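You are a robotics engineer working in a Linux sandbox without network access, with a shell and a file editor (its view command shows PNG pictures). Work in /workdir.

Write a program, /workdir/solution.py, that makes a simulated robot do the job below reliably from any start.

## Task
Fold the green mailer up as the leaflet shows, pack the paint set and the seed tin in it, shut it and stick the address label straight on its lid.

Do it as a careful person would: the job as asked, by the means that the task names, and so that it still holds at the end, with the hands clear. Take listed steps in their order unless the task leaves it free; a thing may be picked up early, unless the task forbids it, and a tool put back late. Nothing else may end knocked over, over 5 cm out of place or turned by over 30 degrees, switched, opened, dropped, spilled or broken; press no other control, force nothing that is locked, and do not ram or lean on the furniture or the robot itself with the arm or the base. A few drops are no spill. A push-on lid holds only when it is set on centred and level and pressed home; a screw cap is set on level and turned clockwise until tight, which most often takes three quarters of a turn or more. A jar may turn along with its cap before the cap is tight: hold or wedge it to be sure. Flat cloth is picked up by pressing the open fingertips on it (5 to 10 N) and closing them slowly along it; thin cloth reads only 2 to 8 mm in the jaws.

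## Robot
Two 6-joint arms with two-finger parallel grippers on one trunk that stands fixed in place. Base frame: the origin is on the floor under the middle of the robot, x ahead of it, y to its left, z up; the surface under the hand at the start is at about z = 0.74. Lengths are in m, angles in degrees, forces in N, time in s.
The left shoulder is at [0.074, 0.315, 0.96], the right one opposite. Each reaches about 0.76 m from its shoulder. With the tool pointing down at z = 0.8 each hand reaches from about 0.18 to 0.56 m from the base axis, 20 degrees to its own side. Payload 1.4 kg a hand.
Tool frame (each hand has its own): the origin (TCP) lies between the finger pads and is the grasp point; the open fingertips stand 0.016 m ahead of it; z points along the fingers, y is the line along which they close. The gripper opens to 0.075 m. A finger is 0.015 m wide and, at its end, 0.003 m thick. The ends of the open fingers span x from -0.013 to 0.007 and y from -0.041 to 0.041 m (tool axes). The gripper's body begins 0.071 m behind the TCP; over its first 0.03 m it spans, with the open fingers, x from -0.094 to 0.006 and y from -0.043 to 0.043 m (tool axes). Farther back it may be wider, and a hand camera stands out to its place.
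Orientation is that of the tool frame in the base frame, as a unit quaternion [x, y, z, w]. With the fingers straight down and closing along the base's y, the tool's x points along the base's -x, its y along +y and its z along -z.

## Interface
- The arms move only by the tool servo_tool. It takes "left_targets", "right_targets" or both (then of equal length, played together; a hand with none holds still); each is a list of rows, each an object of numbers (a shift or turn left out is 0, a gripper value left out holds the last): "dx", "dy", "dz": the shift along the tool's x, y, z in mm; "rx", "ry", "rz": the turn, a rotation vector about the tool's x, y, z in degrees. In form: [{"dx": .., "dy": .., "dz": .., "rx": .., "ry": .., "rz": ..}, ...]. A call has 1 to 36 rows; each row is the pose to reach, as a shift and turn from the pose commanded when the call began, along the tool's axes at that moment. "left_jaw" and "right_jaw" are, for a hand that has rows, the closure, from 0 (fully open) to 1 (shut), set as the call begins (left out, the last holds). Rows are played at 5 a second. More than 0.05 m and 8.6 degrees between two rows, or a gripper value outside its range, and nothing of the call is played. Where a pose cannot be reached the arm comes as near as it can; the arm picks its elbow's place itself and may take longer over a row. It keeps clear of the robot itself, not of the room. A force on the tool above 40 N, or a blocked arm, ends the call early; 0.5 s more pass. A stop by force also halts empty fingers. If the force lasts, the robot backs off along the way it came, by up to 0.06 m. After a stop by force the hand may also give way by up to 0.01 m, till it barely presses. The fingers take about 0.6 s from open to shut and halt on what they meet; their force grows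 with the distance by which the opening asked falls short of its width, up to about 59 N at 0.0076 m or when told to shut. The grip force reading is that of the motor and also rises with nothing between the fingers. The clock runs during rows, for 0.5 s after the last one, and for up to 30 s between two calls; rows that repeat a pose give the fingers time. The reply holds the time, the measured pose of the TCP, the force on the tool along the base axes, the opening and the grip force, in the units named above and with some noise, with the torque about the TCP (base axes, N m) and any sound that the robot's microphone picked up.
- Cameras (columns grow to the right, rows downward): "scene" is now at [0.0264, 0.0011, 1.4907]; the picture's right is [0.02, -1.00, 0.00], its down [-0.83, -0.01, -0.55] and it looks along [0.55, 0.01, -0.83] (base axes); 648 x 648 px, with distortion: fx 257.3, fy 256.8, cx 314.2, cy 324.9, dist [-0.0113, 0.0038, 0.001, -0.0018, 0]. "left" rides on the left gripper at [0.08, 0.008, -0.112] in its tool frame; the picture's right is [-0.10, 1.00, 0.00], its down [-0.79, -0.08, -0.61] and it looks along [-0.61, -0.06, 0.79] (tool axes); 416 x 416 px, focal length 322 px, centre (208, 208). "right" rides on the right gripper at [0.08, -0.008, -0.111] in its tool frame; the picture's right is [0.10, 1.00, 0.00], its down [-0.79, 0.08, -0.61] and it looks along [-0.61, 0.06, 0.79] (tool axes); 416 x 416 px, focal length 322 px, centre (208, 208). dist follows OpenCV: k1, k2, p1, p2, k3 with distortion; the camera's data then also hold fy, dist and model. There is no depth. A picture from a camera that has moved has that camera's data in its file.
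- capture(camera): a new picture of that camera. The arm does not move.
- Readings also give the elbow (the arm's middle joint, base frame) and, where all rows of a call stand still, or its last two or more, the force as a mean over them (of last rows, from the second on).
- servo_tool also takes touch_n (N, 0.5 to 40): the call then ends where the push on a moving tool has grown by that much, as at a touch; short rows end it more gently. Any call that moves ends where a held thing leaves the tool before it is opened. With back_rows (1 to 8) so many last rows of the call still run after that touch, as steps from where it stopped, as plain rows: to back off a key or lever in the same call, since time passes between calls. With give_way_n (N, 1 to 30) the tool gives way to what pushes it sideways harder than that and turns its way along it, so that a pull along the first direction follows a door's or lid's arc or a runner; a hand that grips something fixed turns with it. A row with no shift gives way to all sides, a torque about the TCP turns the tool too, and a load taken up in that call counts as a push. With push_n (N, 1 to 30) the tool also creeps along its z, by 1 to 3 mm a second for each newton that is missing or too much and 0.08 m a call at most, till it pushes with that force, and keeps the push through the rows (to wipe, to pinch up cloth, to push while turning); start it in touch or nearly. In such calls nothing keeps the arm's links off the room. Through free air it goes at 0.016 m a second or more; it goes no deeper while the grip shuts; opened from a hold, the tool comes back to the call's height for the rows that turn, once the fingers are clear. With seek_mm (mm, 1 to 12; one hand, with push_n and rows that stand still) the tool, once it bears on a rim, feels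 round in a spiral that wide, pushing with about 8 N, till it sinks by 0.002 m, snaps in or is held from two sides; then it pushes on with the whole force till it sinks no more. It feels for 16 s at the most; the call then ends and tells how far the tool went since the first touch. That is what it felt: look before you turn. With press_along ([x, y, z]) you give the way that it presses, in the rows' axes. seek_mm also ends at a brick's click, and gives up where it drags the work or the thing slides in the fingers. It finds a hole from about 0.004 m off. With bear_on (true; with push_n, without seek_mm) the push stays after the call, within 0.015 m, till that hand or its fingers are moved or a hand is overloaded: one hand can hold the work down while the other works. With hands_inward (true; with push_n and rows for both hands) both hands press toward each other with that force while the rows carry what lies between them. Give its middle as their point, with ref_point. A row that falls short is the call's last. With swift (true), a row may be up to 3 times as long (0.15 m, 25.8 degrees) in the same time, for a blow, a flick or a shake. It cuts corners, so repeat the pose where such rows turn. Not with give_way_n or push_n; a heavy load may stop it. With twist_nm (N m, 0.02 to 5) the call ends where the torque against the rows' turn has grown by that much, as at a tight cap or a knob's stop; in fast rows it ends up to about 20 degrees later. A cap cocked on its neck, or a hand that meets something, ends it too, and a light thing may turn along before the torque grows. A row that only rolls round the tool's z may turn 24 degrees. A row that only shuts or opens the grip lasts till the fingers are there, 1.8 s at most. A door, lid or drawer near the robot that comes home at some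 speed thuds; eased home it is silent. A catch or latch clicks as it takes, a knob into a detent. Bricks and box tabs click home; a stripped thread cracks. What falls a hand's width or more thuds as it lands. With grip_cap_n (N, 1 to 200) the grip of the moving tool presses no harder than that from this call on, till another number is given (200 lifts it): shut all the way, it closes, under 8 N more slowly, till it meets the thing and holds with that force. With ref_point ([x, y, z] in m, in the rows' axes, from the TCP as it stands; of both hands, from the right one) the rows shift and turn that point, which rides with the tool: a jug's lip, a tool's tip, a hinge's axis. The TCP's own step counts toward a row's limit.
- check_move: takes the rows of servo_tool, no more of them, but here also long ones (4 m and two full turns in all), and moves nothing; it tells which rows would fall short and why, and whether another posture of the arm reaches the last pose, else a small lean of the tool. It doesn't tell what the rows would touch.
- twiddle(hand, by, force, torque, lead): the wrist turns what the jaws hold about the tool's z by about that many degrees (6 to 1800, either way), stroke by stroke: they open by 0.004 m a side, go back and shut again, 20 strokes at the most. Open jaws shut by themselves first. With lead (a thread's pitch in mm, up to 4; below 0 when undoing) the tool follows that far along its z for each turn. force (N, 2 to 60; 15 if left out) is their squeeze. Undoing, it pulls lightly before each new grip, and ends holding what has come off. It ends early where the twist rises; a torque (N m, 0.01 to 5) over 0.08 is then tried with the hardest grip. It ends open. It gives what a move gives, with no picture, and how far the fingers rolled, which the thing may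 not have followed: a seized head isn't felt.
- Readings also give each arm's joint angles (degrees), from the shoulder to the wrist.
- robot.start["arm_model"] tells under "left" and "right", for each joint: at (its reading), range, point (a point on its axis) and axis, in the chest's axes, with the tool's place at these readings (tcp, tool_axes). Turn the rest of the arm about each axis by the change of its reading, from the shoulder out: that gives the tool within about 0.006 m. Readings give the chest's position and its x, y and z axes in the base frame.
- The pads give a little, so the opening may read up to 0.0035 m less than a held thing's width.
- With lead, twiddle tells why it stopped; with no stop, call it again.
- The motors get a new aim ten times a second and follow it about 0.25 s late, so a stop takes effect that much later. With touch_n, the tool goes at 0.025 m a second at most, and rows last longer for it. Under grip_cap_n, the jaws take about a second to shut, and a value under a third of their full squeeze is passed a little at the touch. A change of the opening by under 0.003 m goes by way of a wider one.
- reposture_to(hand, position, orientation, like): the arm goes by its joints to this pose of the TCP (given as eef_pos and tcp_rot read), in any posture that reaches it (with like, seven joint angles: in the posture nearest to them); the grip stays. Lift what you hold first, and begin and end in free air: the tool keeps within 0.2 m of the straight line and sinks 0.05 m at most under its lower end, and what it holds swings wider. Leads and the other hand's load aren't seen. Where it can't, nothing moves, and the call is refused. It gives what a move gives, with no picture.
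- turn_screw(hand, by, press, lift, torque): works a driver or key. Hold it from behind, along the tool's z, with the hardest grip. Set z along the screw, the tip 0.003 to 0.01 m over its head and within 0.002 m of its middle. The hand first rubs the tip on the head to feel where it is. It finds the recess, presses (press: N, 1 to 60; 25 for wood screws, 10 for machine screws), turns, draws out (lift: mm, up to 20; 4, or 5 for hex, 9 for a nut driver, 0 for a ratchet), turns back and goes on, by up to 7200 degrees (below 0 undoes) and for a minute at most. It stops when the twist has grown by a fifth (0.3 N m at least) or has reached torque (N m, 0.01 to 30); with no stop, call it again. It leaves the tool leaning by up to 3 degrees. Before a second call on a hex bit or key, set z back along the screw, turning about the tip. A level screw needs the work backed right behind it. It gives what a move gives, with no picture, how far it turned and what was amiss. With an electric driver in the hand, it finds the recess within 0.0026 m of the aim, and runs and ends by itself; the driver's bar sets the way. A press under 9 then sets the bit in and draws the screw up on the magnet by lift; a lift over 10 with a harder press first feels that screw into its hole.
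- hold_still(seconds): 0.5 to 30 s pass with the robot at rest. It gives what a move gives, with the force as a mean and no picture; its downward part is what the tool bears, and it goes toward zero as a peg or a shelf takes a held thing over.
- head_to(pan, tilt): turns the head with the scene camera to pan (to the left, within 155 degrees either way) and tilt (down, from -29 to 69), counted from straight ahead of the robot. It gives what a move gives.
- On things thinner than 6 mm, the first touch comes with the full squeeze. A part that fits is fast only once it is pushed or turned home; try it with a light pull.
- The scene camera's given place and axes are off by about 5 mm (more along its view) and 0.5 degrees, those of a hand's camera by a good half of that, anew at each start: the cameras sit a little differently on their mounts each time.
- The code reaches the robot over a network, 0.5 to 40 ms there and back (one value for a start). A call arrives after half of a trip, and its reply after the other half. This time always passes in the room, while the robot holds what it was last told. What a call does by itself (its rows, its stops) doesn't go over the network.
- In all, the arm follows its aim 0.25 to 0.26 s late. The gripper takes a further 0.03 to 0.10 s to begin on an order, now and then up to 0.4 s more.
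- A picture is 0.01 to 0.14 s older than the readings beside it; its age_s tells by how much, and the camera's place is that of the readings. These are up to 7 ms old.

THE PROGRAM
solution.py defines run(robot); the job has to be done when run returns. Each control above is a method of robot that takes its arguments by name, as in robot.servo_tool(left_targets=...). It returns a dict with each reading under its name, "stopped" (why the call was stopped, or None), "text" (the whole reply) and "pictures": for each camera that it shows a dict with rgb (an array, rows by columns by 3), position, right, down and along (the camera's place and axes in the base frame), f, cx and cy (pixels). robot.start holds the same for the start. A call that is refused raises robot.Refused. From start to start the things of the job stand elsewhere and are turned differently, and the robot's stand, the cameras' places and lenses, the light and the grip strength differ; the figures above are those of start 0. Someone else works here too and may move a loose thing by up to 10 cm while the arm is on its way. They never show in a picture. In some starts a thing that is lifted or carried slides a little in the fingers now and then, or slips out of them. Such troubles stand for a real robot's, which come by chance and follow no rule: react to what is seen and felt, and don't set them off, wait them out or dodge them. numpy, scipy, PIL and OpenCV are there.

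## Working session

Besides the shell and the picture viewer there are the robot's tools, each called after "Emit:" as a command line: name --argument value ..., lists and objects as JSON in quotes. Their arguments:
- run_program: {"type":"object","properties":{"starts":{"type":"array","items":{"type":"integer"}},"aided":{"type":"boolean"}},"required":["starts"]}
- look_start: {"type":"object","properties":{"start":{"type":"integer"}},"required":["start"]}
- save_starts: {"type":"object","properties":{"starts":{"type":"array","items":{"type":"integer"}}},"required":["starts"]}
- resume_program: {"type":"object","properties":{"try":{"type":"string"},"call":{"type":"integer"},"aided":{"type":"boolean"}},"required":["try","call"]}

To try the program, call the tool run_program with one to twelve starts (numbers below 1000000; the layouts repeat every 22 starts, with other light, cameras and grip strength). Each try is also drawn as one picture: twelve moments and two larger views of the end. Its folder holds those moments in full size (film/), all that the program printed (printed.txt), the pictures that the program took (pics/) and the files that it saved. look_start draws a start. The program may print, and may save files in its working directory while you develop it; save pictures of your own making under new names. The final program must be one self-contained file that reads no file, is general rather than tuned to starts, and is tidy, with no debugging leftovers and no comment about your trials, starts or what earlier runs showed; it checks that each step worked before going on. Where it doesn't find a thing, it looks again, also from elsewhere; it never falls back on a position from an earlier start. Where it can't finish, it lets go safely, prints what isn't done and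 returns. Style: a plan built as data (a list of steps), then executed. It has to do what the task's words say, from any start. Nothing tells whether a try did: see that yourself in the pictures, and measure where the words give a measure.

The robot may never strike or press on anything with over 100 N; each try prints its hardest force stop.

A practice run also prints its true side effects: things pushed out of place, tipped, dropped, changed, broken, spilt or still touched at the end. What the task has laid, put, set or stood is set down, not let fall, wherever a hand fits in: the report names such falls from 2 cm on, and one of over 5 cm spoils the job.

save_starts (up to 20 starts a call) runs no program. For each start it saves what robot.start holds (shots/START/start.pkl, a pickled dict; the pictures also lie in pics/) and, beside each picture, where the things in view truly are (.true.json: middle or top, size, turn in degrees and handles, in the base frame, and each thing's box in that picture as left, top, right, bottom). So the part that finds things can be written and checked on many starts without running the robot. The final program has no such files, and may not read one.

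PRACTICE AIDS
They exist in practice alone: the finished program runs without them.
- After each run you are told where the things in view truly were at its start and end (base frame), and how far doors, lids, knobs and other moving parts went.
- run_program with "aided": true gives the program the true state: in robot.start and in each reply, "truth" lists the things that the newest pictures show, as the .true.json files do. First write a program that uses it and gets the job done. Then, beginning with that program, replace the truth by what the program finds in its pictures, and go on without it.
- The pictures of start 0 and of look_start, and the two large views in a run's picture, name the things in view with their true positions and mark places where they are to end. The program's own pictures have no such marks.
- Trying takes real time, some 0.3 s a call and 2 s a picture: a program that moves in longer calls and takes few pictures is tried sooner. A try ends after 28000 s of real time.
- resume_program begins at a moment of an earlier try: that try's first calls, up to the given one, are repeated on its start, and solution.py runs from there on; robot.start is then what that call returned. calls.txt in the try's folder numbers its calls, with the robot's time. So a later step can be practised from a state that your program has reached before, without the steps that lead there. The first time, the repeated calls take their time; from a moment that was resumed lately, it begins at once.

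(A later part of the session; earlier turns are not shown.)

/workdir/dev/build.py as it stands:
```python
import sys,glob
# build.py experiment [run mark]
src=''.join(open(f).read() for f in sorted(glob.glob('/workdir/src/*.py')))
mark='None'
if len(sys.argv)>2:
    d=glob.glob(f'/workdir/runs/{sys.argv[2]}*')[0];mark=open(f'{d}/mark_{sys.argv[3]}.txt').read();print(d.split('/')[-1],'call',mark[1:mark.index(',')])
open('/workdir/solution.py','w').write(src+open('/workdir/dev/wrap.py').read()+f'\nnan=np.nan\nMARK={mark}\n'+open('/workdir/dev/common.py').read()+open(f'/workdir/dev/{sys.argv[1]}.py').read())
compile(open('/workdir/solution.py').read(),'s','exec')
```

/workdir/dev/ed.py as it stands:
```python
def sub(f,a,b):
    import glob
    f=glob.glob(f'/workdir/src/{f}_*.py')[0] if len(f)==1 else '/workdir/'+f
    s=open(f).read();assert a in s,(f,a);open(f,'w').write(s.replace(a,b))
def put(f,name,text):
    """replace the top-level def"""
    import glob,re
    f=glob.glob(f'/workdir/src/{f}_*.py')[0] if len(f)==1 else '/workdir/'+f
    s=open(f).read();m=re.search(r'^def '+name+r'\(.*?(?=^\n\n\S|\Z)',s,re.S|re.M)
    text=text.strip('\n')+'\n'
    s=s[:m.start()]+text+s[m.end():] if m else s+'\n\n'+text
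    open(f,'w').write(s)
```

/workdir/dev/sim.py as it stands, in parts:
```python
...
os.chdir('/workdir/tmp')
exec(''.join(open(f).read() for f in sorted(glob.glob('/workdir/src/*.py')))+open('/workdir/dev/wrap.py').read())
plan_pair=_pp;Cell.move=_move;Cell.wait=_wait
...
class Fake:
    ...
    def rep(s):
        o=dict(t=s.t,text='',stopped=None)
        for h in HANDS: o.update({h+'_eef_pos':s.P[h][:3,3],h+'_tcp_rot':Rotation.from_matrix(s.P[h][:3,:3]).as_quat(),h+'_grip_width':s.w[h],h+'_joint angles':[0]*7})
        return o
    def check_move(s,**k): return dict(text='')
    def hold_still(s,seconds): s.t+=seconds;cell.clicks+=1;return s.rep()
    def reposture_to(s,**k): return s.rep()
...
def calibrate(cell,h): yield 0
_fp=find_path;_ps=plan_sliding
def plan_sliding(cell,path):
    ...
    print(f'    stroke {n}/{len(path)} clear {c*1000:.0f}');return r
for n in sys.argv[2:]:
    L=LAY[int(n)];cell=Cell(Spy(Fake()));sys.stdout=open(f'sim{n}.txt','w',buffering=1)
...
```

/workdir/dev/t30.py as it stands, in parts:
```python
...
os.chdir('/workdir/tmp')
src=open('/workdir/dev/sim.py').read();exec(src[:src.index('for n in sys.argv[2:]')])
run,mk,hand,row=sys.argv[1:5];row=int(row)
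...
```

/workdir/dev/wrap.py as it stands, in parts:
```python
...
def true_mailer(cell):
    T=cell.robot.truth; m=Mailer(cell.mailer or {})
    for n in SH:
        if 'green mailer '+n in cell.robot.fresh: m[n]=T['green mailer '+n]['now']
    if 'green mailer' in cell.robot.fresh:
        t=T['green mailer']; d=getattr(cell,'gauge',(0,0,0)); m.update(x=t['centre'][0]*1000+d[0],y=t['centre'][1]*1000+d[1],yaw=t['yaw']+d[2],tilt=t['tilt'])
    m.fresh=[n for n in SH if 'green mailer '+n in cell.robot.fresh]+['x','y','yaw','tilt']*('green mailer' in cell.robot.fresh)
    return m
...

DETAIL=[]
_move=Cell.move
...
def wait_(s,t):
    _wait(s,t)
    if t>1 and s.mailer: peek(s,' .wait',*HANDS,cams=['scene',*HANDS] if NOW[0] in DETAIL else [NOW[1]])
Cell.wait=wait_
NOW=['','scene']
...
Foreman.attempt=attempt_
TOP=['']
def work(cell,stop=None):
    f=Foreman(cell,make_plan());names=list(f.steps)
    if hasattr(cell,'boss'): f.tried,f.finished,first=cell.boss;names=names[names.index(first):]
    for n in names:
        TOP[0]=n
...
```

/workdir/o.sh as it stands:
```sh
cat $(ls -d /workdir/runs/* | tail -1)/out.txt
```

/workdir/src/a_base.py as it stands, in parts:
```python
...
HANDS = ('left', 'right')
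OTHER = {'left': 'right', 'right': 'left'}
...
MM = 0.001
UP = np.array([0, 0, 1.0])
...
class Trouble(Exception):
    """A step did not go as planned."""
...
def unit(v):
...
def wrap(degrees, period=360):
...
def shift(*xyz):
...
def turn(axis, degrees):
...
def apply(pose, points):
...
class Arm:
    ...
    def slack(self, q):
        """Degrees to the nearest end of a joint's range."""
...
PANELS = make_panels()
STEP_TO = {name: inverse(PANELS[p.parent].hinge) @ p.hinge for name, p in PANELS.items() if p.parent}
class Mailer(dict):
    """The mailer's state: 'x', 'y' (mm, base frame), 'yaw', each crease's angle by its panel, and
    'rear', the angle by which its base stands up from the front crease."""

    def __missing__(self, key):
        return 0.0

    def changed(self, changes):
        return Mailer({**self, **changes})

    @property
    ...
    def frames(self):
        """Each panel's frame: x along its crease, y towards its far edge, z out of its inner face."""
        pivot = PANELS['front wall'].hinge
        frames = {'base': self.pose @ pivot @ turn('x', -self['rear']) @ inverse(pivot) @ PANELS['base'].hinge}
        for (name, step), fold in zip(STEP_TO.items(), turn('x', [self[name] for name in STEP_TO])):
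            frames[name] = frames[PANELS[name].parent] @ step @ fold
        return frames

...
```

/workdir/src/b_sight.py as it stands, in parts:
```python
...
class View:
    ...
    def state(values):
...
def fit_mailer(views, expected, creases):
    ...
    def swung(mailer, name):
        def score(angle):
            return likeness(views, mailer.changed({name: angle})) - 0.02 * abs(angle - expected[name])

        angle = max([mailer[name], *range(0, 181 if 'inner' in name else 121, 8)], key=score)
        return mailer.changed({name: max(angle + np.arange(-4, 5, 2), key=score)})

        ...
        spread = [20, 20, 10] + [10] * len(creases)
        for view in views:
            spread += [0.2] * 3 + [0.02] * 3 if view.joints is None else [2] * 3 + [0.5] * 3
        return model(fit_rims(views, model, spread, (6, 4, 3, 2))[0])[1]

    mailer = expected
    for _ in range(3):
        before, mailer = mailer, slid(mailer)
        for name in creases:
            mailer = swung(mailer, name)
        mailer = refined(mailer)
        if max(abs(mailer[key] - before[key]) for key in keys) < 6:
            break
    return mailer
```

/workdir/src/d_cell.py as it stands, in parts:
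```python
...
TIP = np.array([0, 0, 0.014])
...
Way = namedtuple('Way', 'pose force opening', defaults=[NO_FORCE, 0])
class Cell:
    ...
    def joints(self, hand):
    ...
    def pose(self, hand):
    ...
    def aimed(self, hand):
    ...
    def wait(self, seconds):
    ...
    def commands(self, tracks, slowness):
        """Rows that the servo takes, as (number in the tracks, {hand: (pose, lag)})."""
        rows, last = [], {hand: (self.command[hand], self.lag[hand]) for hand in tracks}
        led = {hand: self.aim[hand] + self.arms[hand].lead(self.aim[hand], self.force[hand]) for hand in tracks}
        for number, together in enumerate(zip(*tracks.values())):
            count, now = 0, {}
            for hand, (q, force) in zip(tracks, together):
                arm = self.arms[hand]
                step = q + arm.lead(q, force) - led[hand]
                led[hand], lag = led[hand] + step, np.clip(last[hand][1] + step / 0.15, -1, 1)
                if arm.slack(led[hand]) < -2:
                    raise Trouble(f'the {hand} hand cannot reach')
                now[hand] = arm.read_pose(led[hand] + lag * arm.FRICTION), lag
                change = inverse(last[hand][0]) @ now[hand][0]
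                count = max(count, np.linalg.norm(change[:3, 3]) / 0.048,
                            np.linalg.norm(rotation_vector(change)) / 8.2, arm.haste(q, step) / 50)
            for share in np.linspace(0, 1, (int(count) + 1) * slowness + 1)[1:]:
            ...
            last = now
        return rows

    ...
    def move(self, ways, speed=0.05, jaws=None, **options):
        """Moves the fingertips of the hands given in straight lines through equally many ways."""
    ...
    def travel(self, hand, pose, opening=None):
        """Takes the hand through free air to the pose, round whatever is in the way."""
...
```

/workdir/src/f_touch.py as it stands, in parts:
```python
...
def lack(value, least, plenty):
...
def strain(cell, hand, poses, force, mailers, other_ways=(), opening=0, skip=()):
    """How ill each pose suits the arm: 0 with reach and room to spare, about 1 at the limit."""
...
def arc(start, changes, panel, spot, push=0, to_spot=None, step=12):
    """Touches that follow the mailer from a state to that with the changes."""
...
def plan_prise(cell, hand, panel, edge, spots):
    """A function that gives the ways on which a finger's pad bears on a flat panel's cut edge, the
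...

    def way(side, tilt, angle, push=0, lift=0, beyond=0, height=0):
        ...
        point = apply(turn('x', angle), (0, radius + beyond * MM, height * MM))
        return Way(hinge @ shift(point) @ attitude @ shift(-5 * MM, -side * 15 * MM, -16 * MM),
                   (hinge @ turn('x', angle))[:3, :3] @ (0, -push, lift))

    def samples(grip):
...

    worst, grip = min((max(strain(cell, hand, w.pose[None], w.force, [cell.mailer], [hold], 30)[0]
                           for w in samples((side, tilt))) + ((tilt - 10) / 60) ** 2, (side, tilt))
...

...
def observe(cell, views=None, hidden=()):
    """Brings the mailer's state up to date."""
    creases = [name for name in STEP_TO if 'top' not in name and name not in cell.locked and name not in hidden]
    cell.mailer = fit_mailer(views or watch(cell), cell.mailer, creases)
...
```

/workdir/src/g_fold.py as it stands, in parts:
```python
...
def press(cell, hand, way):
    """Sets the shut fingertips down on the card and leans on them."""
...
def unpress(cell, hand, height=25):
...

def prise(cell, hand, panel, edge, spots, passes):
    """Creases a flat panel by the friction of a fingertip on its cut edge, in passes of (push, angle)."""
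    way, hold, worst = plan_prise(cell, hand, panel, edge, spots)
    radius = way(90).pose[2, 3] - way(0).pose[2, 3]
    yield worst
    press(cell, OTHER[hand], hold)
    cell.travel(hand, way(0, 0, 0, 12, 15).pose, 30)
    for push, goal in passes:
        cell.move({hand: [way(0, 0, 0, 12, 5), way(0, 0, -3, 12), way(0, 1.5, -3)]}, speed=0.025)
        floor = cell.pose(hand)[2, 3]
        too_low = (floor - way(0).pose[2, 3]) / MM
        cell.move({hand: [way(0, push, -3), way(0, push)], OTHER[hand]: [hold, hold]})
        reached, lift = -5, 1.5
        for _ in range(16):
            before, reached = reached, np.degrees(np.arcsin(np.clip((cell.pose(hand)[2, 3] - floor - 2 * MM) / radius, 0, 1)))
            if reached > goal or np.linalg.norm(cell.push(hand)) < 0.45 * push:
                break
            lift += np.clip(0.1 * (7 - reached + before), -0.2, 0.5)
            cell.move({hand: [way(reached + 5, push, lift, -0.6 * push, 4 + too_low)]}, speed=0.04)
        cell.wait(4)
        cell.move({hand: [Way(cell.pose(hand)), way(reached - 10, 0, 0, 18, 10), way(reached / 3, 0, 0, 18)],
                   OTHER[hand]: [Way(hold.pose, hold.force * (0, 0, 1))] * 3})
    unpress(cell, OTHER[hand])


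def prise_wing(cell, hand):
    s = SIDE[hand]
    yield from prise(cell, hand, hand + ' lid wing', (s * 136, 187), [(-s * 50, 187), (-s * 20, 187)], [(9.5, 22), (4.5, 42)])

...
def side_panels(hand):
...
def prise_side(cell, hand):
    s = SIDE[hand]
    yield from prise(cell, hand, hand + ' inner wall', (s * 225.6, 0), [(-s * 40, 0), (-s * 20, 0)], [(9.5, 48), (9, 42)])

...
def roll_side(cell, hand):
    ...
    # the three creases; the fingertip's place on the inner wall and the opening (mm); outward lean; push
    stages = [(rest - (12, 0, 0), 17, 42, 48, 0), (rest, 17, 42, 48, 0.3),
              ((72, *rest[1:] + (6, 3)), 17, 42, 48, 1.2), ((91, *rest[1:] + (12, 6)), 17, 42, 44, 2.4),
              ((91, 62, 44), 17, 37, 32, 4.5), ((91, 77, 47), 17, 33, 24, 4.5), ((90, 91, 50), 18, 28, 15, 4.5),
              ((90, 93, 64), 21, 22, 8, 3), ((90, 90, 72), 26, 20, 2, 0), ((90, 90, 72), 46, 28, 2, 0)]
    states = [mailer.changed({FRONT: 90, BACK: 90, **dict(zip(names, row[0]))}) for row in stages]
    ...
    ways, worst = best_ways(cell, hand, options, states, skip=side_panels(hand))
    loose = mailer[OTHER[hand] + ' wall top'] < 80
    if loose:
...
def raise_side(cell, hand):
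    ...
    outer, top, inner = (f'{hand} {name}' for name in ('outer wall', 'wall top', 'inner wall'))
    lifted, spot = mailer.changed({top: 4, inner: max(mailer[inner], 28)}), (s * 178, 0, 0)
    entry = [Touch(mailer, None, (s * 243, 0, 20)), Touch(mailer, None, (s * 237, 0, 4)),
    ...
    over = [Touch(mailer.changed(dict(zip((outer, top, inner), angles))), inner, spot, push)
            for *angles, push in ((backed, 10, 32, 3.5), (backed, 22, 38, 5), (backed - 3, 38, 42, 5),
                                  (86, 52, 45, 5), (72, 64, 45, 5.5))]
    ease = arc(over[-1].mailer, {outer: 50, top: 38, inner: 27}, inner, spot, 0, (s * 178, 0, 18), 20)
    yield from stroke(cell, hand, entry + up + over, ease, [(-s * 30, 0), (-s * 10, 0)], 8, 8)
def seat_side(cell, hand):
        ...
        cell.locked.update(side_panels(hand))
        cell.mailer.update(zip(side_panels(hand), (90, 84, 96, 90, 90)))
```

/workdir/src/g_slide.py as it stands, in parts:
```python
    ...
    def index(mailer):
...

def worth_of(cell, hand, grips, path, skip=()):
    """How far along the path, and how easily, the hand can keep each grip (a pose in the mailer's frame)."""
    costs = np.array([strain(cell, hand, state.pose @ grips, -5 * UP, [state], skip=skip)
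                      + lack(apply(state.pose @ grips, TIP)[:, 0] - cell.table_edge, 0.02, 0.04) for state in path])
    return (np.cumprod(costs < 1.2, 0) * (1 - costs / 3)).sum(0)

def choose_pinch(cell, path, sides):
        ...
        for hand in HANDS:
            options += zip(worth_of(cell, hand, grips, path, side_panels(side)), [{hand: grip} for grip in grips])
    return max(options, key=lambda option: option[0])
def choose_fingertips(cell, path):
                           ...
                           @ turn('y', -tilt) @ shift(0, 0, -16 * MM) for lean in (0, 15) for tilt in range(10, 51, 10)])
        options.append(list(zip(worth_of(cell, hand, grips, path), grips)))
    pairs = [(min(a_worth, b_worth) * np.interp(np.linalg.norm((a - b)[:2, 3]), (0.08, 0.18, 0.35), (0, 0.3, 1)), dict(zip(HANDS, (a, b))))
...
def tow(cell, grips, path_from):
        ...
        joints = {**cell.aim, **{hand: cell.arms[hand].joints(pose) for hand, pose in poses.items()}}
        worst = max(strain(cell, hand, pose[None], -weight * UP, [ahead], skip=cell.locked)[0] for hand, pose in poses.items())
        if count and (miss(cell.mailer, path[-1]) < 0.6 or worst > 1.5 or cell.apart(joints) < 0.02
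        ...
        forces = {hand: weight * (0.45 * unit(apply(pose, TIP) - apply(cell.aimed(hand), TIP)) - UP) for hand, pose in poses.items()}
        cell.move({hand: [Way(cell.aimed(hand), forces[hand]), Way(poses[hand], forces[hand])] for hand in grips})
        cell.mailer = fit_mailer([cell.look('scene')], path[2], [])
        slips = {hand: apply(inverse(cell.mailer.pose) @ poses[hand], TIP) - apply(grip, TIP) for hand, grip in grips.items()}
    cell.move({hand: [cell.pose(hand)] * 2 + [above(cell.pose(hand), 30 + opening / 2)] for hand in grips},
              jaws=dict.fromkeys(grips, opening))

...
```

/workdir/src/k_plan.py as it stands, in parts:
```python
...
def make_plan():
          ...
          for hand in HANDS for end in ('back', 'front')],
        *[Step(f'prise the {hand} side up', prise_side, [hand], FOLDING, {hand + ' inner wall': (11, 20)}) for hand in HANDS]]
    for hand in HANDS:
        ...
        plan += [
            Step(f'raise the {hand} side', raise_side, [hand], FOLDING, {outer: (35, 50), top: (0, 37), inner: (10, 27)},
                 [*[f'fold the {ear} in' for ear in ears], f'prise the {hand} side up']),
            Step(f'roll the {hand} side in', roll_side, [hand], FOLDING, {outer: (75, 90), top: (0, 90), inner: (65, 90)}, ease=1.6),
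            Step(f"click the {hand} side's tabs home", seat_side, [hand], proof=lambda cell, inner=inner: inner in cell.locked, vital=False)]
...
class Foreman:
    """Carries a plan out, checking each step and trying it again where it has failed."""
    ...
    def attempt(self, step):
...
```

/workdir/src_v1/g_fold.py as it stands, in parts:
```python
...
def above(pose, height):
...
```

```bash
cd /workdir; python3 - <<'E'
import sys;sys.path.insert(0,'dev')
from ed import *
G='src/g_fold.py'
sub('a',"""each crease's angle by its panel, and
    'rear', the angle by which its base stands up from the front crease.\"\"\"""","""each crease's angle by its panel (an inner
    wall's counts from its outer wall), and 'rear', the angle by which its base stands up from the front crease.\"\"\"""")
sub('a',"""        for (name, step), fold in zip(STEP_TO.items(), turn('x', [self[name] for name in STEP_TO])):
""","""        angles = [self[name] - self[PANELS[name].parent] * ('inner' in name) for name in STEP_TO]
        for (name, step), fold in zip(STEP_TO.items(), turn('x', angles)):
""")
sub('b',"range(0, 181 if 'inner' in name else 121, 8)","range(0, 185 if 'inner' in name else 121, 8)")
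sub('b',"""        for name in creases:
            mailer = swung(mailer, name)""","""        for name in sorted(creases, key=lambda name: 'top' in name):
            mailer = swung(mailer, name)""")
sub('f',"if 'top' not in name and name not in cell.locked","if name not in cell.locked")
sub('f',"shift(-5 * MM, -side * 15 * MM, -16 * MM),\n                   (hinge @ turn('x', angle))[:3, :3] @ (0, -push, lift))","shift(-5 * MM, -side * 21 * MM, -16 * MM),\n                   (hinge @ turn('x', angle))[:3, :3] @ (0, -push, lift), 42)")
sub('f',"[hold], 30)[0]","[hold], w.opening)[0]")
put(G,'prise','''
def prise(cell, hand, panel, edge, spots, passes):
    """Creases a flat panel by the friction of a fingertip on its cut edge, in passes of (push, angle)."""
    way, hold, worst = plan_prise(cell, hand, panel, edge, spots)
    radius = way(90).pose[2, 3] - way(0).pose[2, 3]
    yield worst
    press(cell, OTHER[hand], hold)
    cell.travel(hand, way(0, 0, 0, 14, 15).pose, way(0).opening)
    for push, goal in passes:
        cell.move({hand: [way(0, 0, 0, 14, 5), way(0, 0, -3, 14), way(0, 1.5, -3)]}, speed=0.025)
        floor = cell.pose(hand)[2, 3]
        too_low = (floor - way(0).pose[2, 3]) / MM
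        cell.move({hand: [way(0, 8, -3), way(0, push, -1), way(12, push, 1.5, -0.3 * push, 4 + too_low)], OTHER[hand]: [hold] * 3})
        reached, lift, beyond = 5, 1.5, -0.3 * push
        for _ in range(14):
            before, reached = reached, np.degrees(np.arcsin(np.clip((cell.pose(hand)[2, 3] - floor - 2 * MM) / radius, 0, 1)))
            felt = np.linalg.norm(cell.push(hand))
            if reached > goal or felt < 0.45 * push:
                break
            lift += np.clip(0.1 * (7 - reached + before), -0.2, 0.5)
            beyond += np.clip(2.5 * (felt - push), -4, 4)
            cell.move({hand: [way(reached + 5, push, lift, beyond, 4 + too_low)]})
        cell.wait(2)
        cell.move({hand: [Way(cell.pose(hand)), way(reached - 10, 0, 0, 18, 10), way(reached / 3, 0, 0, 18)],
                   OTHER[hand]: [Way(hold.pose, hold.force * (0, 0, 1))] * 3})
    unpress(cell, OTHER[hand])
''')
sub(G,"hand + ' inner wall', (s * 225.6, 0), [(-s * 40, 0), (-s * 20, 0)], [(9.5, 48), (9, 42)])","hand + ' wall top', (s * 225.6, 0), [(-s * 40, 0), (-s * 20, 0)], [(6.5, 50), (6.5, 50)])")
sub(G,"""    stages = [(rest - (12, 0, 0), 17, 42, 48, 0), (rest, 17, 42, 48, 0.3),
              ((72, *rest[1:] + (6, 3)), 17, 42, 48, 1.2), ((91, *rest[1:] + (12, 6)), 17, 42, 44, 2.4),
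              ((91, 62, 44), 17, 37, 32, 4.5), ((91, 77, 47), 17, 33, 24, 4.5), ((90, 91, 50), 18, 28, 15, 4.5),
              ((90, 93, 64), 21, 22, 8, 3), ((90, 90, 72), 26, 20, 2, 0), ((90, 90, 72), 46, 28, 2, 0)]""",
"""    stages = [(rest - (12, 0, 0), 22, 48, 48, 0), (rest, 22, 48, 48, 0.3),
              ((72, *rest[1:] + (9, 12)), 22, 48, 48, 1.2), ((91, *rest[1:] + (18, 24)), 22, 48, 42, 2.4),
              ((91, 88, 100), 24, 45, 30, 4), ((90, 100, 118), 24, 41, 24, 6), ((90, 100, 140), 24, 34, 15, 5),
              ((90, 96, 156), 25, 27, 8, 4), ((90, 88, 164), 28, 22, 2, 0), ((90, 88, 164), 46, 28, 2, 0)]""")
sub(G,"lifted, spot = mailer.changed({top: 4, inner: max(mailer[inner], 28)}), (s * 178, 0, 0)","lifted, spot = mailer.changed({top: 24, inner: max(mailer[inner], 28)}), (s * 179, 0, 0)")
sub(G,"""((backed, 10, 32, 3.5), (backed, 22, 38, 5), (backed - 3, 38, 42, 5),
                                  (86, 52, 45, 5), (72, 64, 45, 5.5))]
    ease = arc(over[-1].mailer, {outer: 50, top: 38, inner: 27}, inner, spot, 0, (s * 178, 0, 18), 20)""",
"""((backed, 36, 42, 3.5), (backed, 53, 60, 4.5), (backed - 3, 73, 80, 4.5),
                                  (86, 89, 96, 4.5), (76, 97, 104, 4.5))]
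    ease = arc(over[-1].mailer, {outer: 50, top: 60, inner: 60}, inner, spot, 0, (s * 179, 0, 18), 20)""")
sub(G,"(90, 84, 96, 90, 90)","(90, 84, 180, 90, 90)")
sub(G,"loose = mailer[OTHER[hand] + ' wall top'] < 80","loose = mailer[OTHER[hand] + ' inner wall'] < 150")
sub('k',"{hand + ' inner wall': (11, 20)})","{hand + ' wall top': (-20, 20), hand + ' inner wall': (11, 20)})")
sub('k',"{outer: (35, 50), top: (0, 37), inner: (10, 27)}","{outer: (35, 50), top: (-20, 58), inner: (35, 58)}")
sub('k',"{outer: (75, 90), top: (0, 90), inner: (65, 90)}","{outer: (75, 90), top: (-20, 85), inner: (155, 180)}")
sub('dev/wrap.py',"""    if 'green mailer' in cell.robot.fresh:
        t=T""","""    for h in HANDS:
        if f'green mailer {h} inner wall' in cell.robot.fresh: m[h+' inner wall']+=T.get(f'green mailer {h} wall top',{'now':0})['now']
    if 'green mailer' in cell.robot.fresh:
        t=T""")
s=open('dev/sim.py').read();a=s.index('_fp=find_path');b=s.index('for n in sys.argv')
open('dev/sim.py','w').write(s[:a]+'''_ch=chart
def chart(cell,goal):
    f=_ch(cell,goal)
    def g(m): p=f(m);AH[:]=[p[3]];return p
    return g
AH=[]
def fit_mailer(v,m,c): return AH.pop() if AH and sys._getframe(1).f_code.co_name=='tow' else m
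'''+s[b:])
E
grep -n "inner\|wall top" src/h_pack.py src/i_shut.py src/j_label.py src/c_things.py src/e_survey.py
cat > dev/r1.py <<'E'
def main(cell):
    DETAIL.extend(['prise','roll_side','raise_side'])
    f=Foreman(cell,make_plan());f.tried,f.finished,_=cell.boss
    for n in ('prise the left side up','raise the left side','roll the left side in'):
        TOP[0]=n;f.attempt(f.steps[n])
E
python3 dev/build.py r1 071_start8 644; (OMP_NUM_THREADS=1 timeout 250 python3 dev/sim.py 'prise a lid' 2 5 1 &) ; OMP_NUM_THREADS=1 timeout 250 python3 dev/fake.py | tail -5; sleep 20; cat tmp/sim2.txt tmp/sim5.txt tmp/sim1.txt
```

```text
071_start8 call 644
98 #757  .let_go r[209,-31,217] e[1,-1,2] F[-0.6,0.1,-0.4] w15 
  seen Lo=-6 Lt=-2 Li=4 Rfe=-7 Rt=-5 Rw=4 |
  seen tuck=3 Lo=-3 Lt=13 Li=1 |
  FAILED
 cpu 29
== 0s #0 survey 
== 0s #0 calibrate left 
  . [0. 0. 0. 0. 0. 0. 0. 0. 0. 0. 0. 0. 0. 0. 0. 0. 0. 0. 0. 0. 0.]
== 0s #0 calibrate right 
  . [0. 0. 0. 0. 0. 0. 0. 0. 0. 0. 0. 0. 0. 0. 0. 0. 0. 0. 0. 0. 0.]
== 0s #0 prise_wing left 
  strain 99.0 -> slide 340 -10 -90 (1s)
  tow [50, -88] [-35, 255] 4x -> 430 140 -160
  tow [-190, -1] [45, 200] 3x -> 357 50 -110
  tow [-191, -1] [36, 254] 2x -> 340 -7 -90
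== 0s #0 survey 
== 0s #0 calibrate left 
  . [0. 0. 0. 0. 0. 0. 0. 0. 0. 0. 0. 0. 0. 0. 0. 0. 0. 0. 0. 0. 0.]
== 0s #0 calibrate right 
  . [0. 0. 0. 0. 0. 0. 0. 0. 0. 0. 0. 0. 0. 0. 0. 0. 0. 0. 0. 0. 0.]
== 0s #0 prise_wing left 
  strain 4.9 -> slide 340 0 -90 
  tow [191, 1] [-36, 255] 6x -> 470 110 165
  tow [-50, -88] [35, 255] 4x -> 450 80 -145
  tow [-190, -1] [190, 0] 4x -> 340 0 -90
== 0s #0 survey 
== 0s #0 calibrate left 
  . [0. 0. 0. 0. 0. 0. 0. 0. 0. 0. 0. 0. 0. 0. 0. 0. 0. 0. 0. 0. 0.]
== 0s #0 calibrate right 
  . [0. 0. 0. 0. 0. 0. 0. 0. 0. 0. 0. 0. 0. 0. 0. 0. 0. 0. 0. 0. 0.]
== 0s #0 prise_wing left 
  strain 2.0 -> slide 340 -10 -90 (1s)
While trying to prise a lid wing up: the left hand cannot reach
  FAILED
== 55s #42 prise_wing left 
  strain 3.0 -> slide 340 -10 -90 
  tow [-36, 255] [50, -88] 2x -> 380 70 -65
  tow [-36, 254] [190, -1] 3x -> 340 -10 -90
```

Emit:
resume_program --try "071_start8" --call 644 --aided true

```text
start 8: the program ran to its end; ended at 1291 s after 143 calls; force stops 0; side effects: none; picture: runs/073_start8/film.png
truly, at the start (base frame, m): green mailer middle [0.446, 0.103, 0.741], turned -83.0 degrees; paint set middle [0.489, 0.442, 0.758], turned 47.0 degrees; green mailer inside top [0.45, 0.104, 0.743], turned -83.0 degrees; seed tin middle [0.555, 0.381, 0.758], turned 47.0 degrees; address label middle [0.46, -0.293, 0.815], turned -103.0 degrees; green mailer right front ear middle [0.373, -0.021, 0.741], turned to -0.0 degrees (shut 90.0, open 0.0); green mailer front wall middle [0.359, 0.093, 0.741], turned to 0.0 degrees (shut 90.0, open 0.0); green mailer right outer wall middle [0.461, -0.021, 0.741], turned to -0.0 degrees (shut 90.0, open 0.0); green mailer right wall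 top middle [0.465, -0.055, 0.741], turned to 0.0 degrees (shut 90.0, open 0.0); green mailer right inner wall middle [0.469, -0.089, 0.741], turned to 0.0 degrees (shut 90.0, open 0.0); green mailer left front ear middle [0.346, 0.207, 0.741], turned to -0.0 degrees (shut 90.0, open 0.0); green mailer right back ear middle [0.545, -0.001, 0.741], turned to 0.0 degrees (shut 90.0, open 0.0); green mailer left outer wall middle [0.431, 0.227, 0.741], turned to -0.0 degrees (shut 90.0, open 0.0); green mailer back wall middle [0.533, 0.114, 0.741], turned to -0.0 degrees (shut 90.0, open 0.0); gift board middle [0.524, 0.409, 0.744], turned 47.0 degrees; green mailer left wall top middle [0.427, 0.262, 0.741], turned to 0.0 degrees (shut 90.0, open 0.0)
truly, at the end (base frame, m): green mailer middle [0.405, 0.009, 0.741], turned -89.0 degrees; paint set middle [0.489, 0.442, 0.758], turned 47.0 degrees; green mailer inside top [0.409, 0.009, 0.743], turned -89.0 degrees; seed tin middle [0.555, 0.381, 0.758], turned 47.0 degrees; green mailer left lid wing middle [0.486, 0.112, 0.857], turned to 27.3 degrees (shut 90.0, open 0.0); green mailer left inner wall middle [0.402, 0.203, 0.742], turned to -0.1 degrees (shut 90.0, open 0.0); green mailer right lid wing middle [0.499, -0.095, 0.854], turned to 0.1 degrees (shut 90.0, open 0.0); green mailer left front ear middle [0.365, 0.099, 0.776], turned to 87.8 degrees (shut 90.0, open 0.0); green mailer left wall top middle [0.402, 0.168, 0.742], turned to -0.2 degrees (shut 90.0, open 0.0); green mailer right front ear middle [0.368, -0.082, 0.776], turned to 88.7 degrees (shut 90.0, open 0.0); green mailer left back ear middle [0.446, 0.102, 0.778], turned to 82.5 degrees (shut 90.0, open 0.0); green mailer left outer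 wall middle [0.403, 0.134, 0.742], turned to 0.1 degrees (shut 90.0, open 0.0); green mailer right inner wall middle [0.407, -0.186, 0.742], turned to 0.4 degrees (shut 90.0, open 0.0); green mailer right back ear middle [0.448, -0.082, 0.778], turned to 86.6 degrees (shut 90.0, open 0.0); green mailer right wall top middle [0.407, -0.151, 0.742], turned to 0.6 degrees (shut 90.0, open 0.0); green mailer right outer wall middle [0.406, -0.116, 0.742], turned to 0.0 degrees (shut 90.0, open 0.0)
truly, parts that move: green mailer right front ear turns from 90 (shut) to 0 (open) degrees: -0 at the start, -11.1 to 148.5 on the way, 88.7 at the end; green mailer front wall turns from 90 (shut) to 0 (open) degrees: 0 at the start, 0 to 140.3 on the way, 78.6 at the end; green mailer right outer wall turns from 90 (shut) to 0 (open) degrees: -0 at the start, -0 to 1.1 on the way, 0 at the end; green mailer right wall top turns from 90 (shut) to 0 (open) degrees: 0 at the start, -0.6 to 0.7 on the way, 0.6 at the end; green mailer right inner wall turns from 90 (shut) to 0 (open) degrees: 0 at the start, 0 to 0.7 on the way, 0.4 at the end; green mailer left front ear turns from 90 (shut) to 0 (open) degrees: -0 at the start, -11.1 to 147.4 on the way, 87.8 at the end; green mailer right back ear turns from 90 (shut) to 0 (open) degrees: 0 at the start, -11.4 to 145.2 on the way, 86.6 at the end; green mailer left outer wall turns from 90 (shut) to 0 (open) degrees: -0 at the start, -0 to 3.5 on the way, 0.1 at the end
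```

```bash
cd /workdir; sh o.sh | sed 's/ r\[[^w]*w0//' | cut -c1-130
```

```text
== 1157s #644 prise_side left 
  strain 0.1 
1171 #651  .press x=402 y=6 yaw=-89 F=79 B=73 Lfe=88 Lbe=83 Lw=24 Rfe=89 Rbe=87
1178 #656  .prise l[-201,-2,6] e[4,-6,0] F[1.2,0.7,-3.6] w42 
1180 #660  .prise l[-197,-1,25] e[4,-5,1] F[6.8,0.6,-1.0] w43 Lo=3 Lt=5 Li=10
1180 #663  .prise l[-195,-1,32] e[4,-6,0] F[6.6,0.4,-1.4] w43 Lt=8 Li=16
1181 #666  .prise l[-193,-1,38] e[3,-5,-1] F[6.6,0.3,-1.4] w42 Lt=11 Li=22
1182 #669  .prise l[-171,1,48] e[22,-4,3] F[3.2,0.4,-1.4] w42 Lo=1 Lt=-1 Li=-2
1183 #672  .prise l[-156,0,53] e[27,-4,2] F[1.0,0.5,-1.8] w42 Lw=27
1185 #674  .wait l[-156,0,53] e[27,-4,2] F[1.0,0.4,-1.7] w42 
1189 #678  .prise l[-222,3,26] e[-1,-1,0] F[0.2,0.0,-0.2] w42 
1191 #681  .prise l[-211,0,5] e[-6,-5,0] F[2.9,0.6,-4.5] w42 
1193 #685  .prise l[-197,0,25] e[4,-4,2] F[6.9,0.6,-1.5] w43 Lo=3 Lt=5 Li=11
1194 #688  .prise l[-195,0,33] e[4,-4,0] F[6.7,0.5,-1.3] w43 Lt=8 Li=16
1195 #691  .prise l[-192,0,40] e[4,-5,0] F[6.5,0.2,-1.5] w42 Lt=12 Li=23
1195 #694  .prise l[-169,-1,48] e[24,-6,2] F[2.3,0.5,-1.0] w42 Lo=1 Lt=-0 Li=-1
1198 #696  .wait l[-164,0,50] e[29,-5,3] F[1.3,0.6,-1.2] w42 
1201 #700  .prise l[-223,4,23] e[-1,0,-1] F[0.0,-0.1,0.5] w42 
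1204 #703  .unpress 
  seen x=402 y=7 yaw=-89 F=79 B=72 tuck=5 Lfe=88 Lbe=82 Lt=36 Lw=27 Rfe=88 Rbe=85 Rt=-4 Ri=-3 | Lt+36
  seen Lt=1 Li=-5 |
  FAILED
== 1219s #712 raise_side left 
raise_side strain 0.28 hold [lean20@-60 cam@-76] [30.  0.] push [lean50@-150 cam@-70] [lean70@-158 cam@-65] [lean50@-150 cam@-60]
  strain 0.3 
1240 #719  .press 
1246 #724  .follow l[-236,-1,7] e[0,-1,0] F[-0.2,0.1,0.2] w0 
1247 #727  .follow l[-210,-2,7] e[0,-2,-1] F[0.1,0.1,0.1] w0 
1248 #730  .follow l[-187,-3,45] e[2,-2,5] F[0.9,0.7,0.1] w0 
1249 #733  .follow l[-168,-1,68] e[2,-1,3] F[0.5,0.9,0.4] w0 
1251 #736  .follow l[-141,-1,85] e[2,-1,3] F[-0.3,0.0,0.1] w0 
1252 #739  .follow l[-113,-1,91] e[0,0,1] F[0.9,1.0,0.6] w0 
1253 #742  .follow l[-84,-3,86] e[1,-3,-1] F[-0.1,-0.2,-0.0] w0 
1254 #745  .follow l[-65,-4,75] e[1,-4,-6] F[-0.1,-0.0,-0.3] w0 
1255 #748  .follow l[-62,-3,72] e[-1,-2,-4] F[0.7,0.3,-0.6] w0 
1256 #751  .follow l[-64,-3,66] e[-2,-3,-4] F[0.4,0.3,-0.1] w0 
1257 #754  .follow l[-76,-1,69] e[-1,-1,0] F[0.7,0.1,-0.5] w0 
1258 #757  .follow l[-88,-2,66] e[-2,-2,-2] F[0.5,0.1,-0.1] w0 
1267 #761  .wait l[-88,-2,66] e[-2,-2,-2] F[0.5,0.1,-0.1] w0 
1269 #764  .stroke l[-149,0,79] e[0,1,0] F[0.3,0.1,-0.2] w0 
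1272 #767  .unpress 
  seen Lo=-3 Lt=65 Li=2 | Lt+65
  seen Lo=1 Lt=-1 Li=-4 Rt=1 |
  FAILED
== 1280s #774 roll_side left 
  strain 13.9 (2s)
While trying to roll the left side in: the hands have no room for it
1287 #777  .let_go l[-216,-43,199] e[-1,0,0] F[0.6,0.2,-0.2] w15 
1288 #780  .let_go r[180,-52,234] e[-1,-1,0] F[0.3,0.0,0.1] w15 
  seen Lt=33 Rt=32 | Lt+33 Rt+31
  seen Lt=-1 Rt=5 | Li-6 Ri-6
  FAILED
```

```bash
cd /workdir; python3 - <<'E'
import sys;sys.path.insert(0,'dev')
from ed import *
G='src/g_fold.py'
put(G,'prise','''
def prise(cell, hand, panel, edge, spots, passes):
    """Creases a flat panel by the friction of a fingertip on its cut edge, in passes of (push, angle).
    The passes are quick, since the fingertip creeps off the thin edge."""
    way, hold, worst = plan_prise(cell, hand, panel, edge, spots)
    inward = unit(way(0, 1).force)
    yield worst
    press(cell, OTHER[hand], hold)
    cell.travel(hand, way(0, 0, 0, 14, 15).pose, way(0).opening)
    for push, goal in passes:
        cell.move({hand: [way(0, 0, 0, 14, 5), way(0, 0, -3, 14), way(0, 1.5, -3)]}, speed=0.025)
        cell.move({hand: [way(0, 8, -3), way(0, push, -1)], OTHER[hand]: [hold] * 2})
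        too_low = (cell.pose(hand)[2, 3] - way(0).pose[2, 3]) / MM
        too_near = 3.5 * (cell.push(hand) @ inward - push)
        cell.move({hand: [way(angle, push, min(angle / 12, 1.8), too_near, 1 + too_low) for angle in np.linspace(0, goal, 6)[1:]]},
                  speed=0.1)
        cell.wait(2)
        cell.move({hand: [Way(cell.pose(hand)), way(goal - 15, 0, 0, 18, 10), way(goal / 3, 0, 0, 18)],
                   OTHER[hand]: [Way(hold.pose, hold.force * (0, 0, 1))] * 3})
    unpress(cell, OTHER[hand])
''')
sub(G,"[(6.5, 50), (6.5, 50)]","[(6.5, 55), (5, 55)]")
sub(G,"[(9.5, 22), (4.5, 42)]","[(9.5, 40), (5, 52)]")
S='src/g_slide.py'
sub(S,"""    costs = np.array([strain(cell, hand, state.pose @ grips, -5 * UP, [state], skip=skip)
                      + lack(apply(state.pose @ grips, TIP)[:, 0] - cell.table_edge, 0.02, 0.04) for state in path])
    return (np.cumprod(costs < 1.2, 0) * (1 - costs / 3)).sum(0)""","""    arm, poses = cell.arms[hand], np.array([state.pose @ grips for state in path])
    costs = np.array([strain(cell, hand, row, -6 * UP, [state], skip=skip) for row, state in zip(poses, path)])
    costs += lack(apply(poses, TIP)[..., 0] - cell.table_edge, 0.02, 0.04) + lack(arm.slack(arm.joints(above(poses, 30))), 4, 14)
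    return (np.cumprod(costs < 1.2, 0) * (1 - costs / 3))[3:].sum(0)""")
sub(S,"""        cell.move({hand: [Way(cell.aimed(hand), forces[hand]), Way(poses[hand], forces[hand])] for hand in grips})
""","""        try:
            cell.move({hand: [Way(cell.aimed(hand), forces[hand]), Way(poses[hand], forces[hand])] for hand in grips})
        except Trouble:
            break
""")
sub('dev/wrap.py',"cams=['scene',*HANDS] if NOW[0] in DETAIL else [NOW[1]])","cams=['scene',*HANDS] if NOW[0] in DETAIL+WAITS else [NOW[1]])")
sub('dev/wrap.py',"DETAIL=[]","DETAIL=[];WAITS=[]")
E
cat > dev/s2.py <<'E'
def main(cell):
    WAITS.extend(['prise_side','prise_wing'])
    work(cell,'prise a lid')
    f=Foreman(cell,make_plan())
    for h in HANDS: f.attempt(f.steps[f'prise the {h} side up'])
E
python3 dev/build.py s2;  OMP_NUM_THREADS=1 timeout 250 python3 dev/sim.py 'prise a lid' 1 9; tail -n 4 tmp/sim1.txt tmp/sim9.txt
```

```text
==> tmp/sim1.txt <==
== 55s #42 prise_wing left 
  strain 3.0 -> slide 340 -10 -90 (1s)
  tow [-36, 255] [125, -21] 4x -> 343 40 -85
  tow [-190, 0] [190, -1] 2x -> 340 -10 -90

==> tmp/sim9.txt <==
  . [0. 0. 0. 0. 0. 0. 0. 0. 0. 0. 0. 0. 0. 0. 0. 0. 0. 0. 0. 0. 0.]
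== 0s #0 prise_wing left 
  strain 2.2 -> slide 340 20 -90 
  tow [-190, 0] [190, 0] 7x -> 340 20 -90
```

```bash
cd /workdir; cat tmp/sim1.txt | sed -n 6,10p; python3 - <<'E'
import sys;sys.path.insert(0,'dev')
from ed import *
sub('dev/wrap.py',"TOP=['']","""TOP=['']
_let_go=let_go
def let_go(cell):
    if sys.exc_info()[2]: print('  at',*[f.name for f in traceback.extract_tb(sys.exc_info()[2])][2:])
    _let_go(cell)""")
E
OMP_NUM_THREADS=1 timeout 250 python3 dev/sim.py 'prise a lid' 1; sed -n 6,11p tmp/sim1.txt
```

```text
== 0s #0 prise_wing left 
  strain 2.0 -> slide 340 -10 -90 (1s)
While trying to prise a lid wing up: the left hand cannot reach
  FAILED
== 55s #42 prise_wing left 
== 0s #0 prise_wing left 
  strain 2.0 -> slide 340 -10 -90 (1s)
While trying to prise a lid wing up: the left hand cannot reach
  at prepare slide tow tow move play commands
  FAILED
== 55s #42 prise_wing left 
```

```bash
cd /workdir; cp src/d_cell.py tmp/d_bak.py; python3 - <<'E'
import sys;sys.path.insert(0,'dev')
from ed import *
sub('d',"""                if arm.slack(led[hand]) < -2:
                    raise Trouble(f'the {hand} hand cannot reach')""","""                if arm.slack(led[hand]) < -2:
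                    raise Trouble(f'the {hand} hand cannot reach {q} {force} {led[hand]} {self.aim[hand]} {self.mailer}')""")
E
OMP_NUM_THREADS=1 timeout 250 python3 dev/sim.py 'prise a lid' 1; sed -n 6,11p tmp/sim1.txt; cp tmp/d_bak.py src/d_cell.py
```

```text
== 0s #0 prise_wing left 
  strain 2.0 -> slide 340 -10 -90 
While trying to prise a lid wing up: the left hand cannot reach [-10.2  80.   19.2  76.7   9.5  71.5] [0. 0. 0.] [-10.2  80.   19.2  76.7   9.5  71.5] [-10.2  79.3  23.9  72.6   9.5  71.5] {'x': np.float64(446.66666666666674), 'y': np.float64(2.3684757858670005e-15), 'yaw': np.float64(-25.0)}
  at prepare slide tow tow move play commands
  FAILED
== 55s #42 prise_wing left 
```

```bash
cd /workdir; python3 - <<'E'
import sys;sys.path.insert(0,'dev')
from ed import *
S='src/g_slide.py'
put(S,'worth_of','''
def towing_strain(cell, hand, poses, mailer):
    arm = cell.arms[hand]
    return (strain(cell, hand, poses, -6 * UP, [mailer], skip=cell.locked) + lack(arm.slack(arm.joints(above(poses, 40))), 4, 14)
            + lack(apply(poses, TIP)[:, 0] - cell.table_edge, 0.02, 0.04))


def worth_of(cell, hand, grips, path):
    """How far along the path, and how easily, the hand can keep each grip (a pose in the mailer's frame)."""
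    costs = np.array([towing_strain(cell, hand, state.pose @ grips, state) for state in path])
    return (np.cumprod(costs < 1.2, 0) * (1 - costs / 3))[3:].sum(0)
''')
sub(S,"worth_of(cell, hand, grips, path, side_panels(side))","worth_of(cell, hand, grips, path)")
sub(S,"strain(cell, hand, pose[None], -weight * UP, [ahead], skip=cell.locked)[0]","towing_strain(cell, hand, pose[None], ahead)[0]")
E
OMP_NUM_THREADS=1 timeout 250 python3 dev/sim.py 'prise a lid' 1; sed -n 6,11p tmp/sim1.txt; python3 dev/build.py s2; OMP_NUM_THREADS=1 timeout 400 python3 dev/fake.py | tail -3 | cut -c1-200
```

```text
== 0s #0 prise_wing left 
  strain 2.0 -> slide 340 -10 -90 (1s)
  tow [35, 255] [-51, -88] 6x -> 450 -20 -15
  tow [-36, 255] [50, -88] 3x -> 380 70 -65
  tow [-191, 0] [190, -1] 3x -> 340 -10 -90
  seen Lt=1 Rt=-6 |
  FAILED
 cpu 45
```

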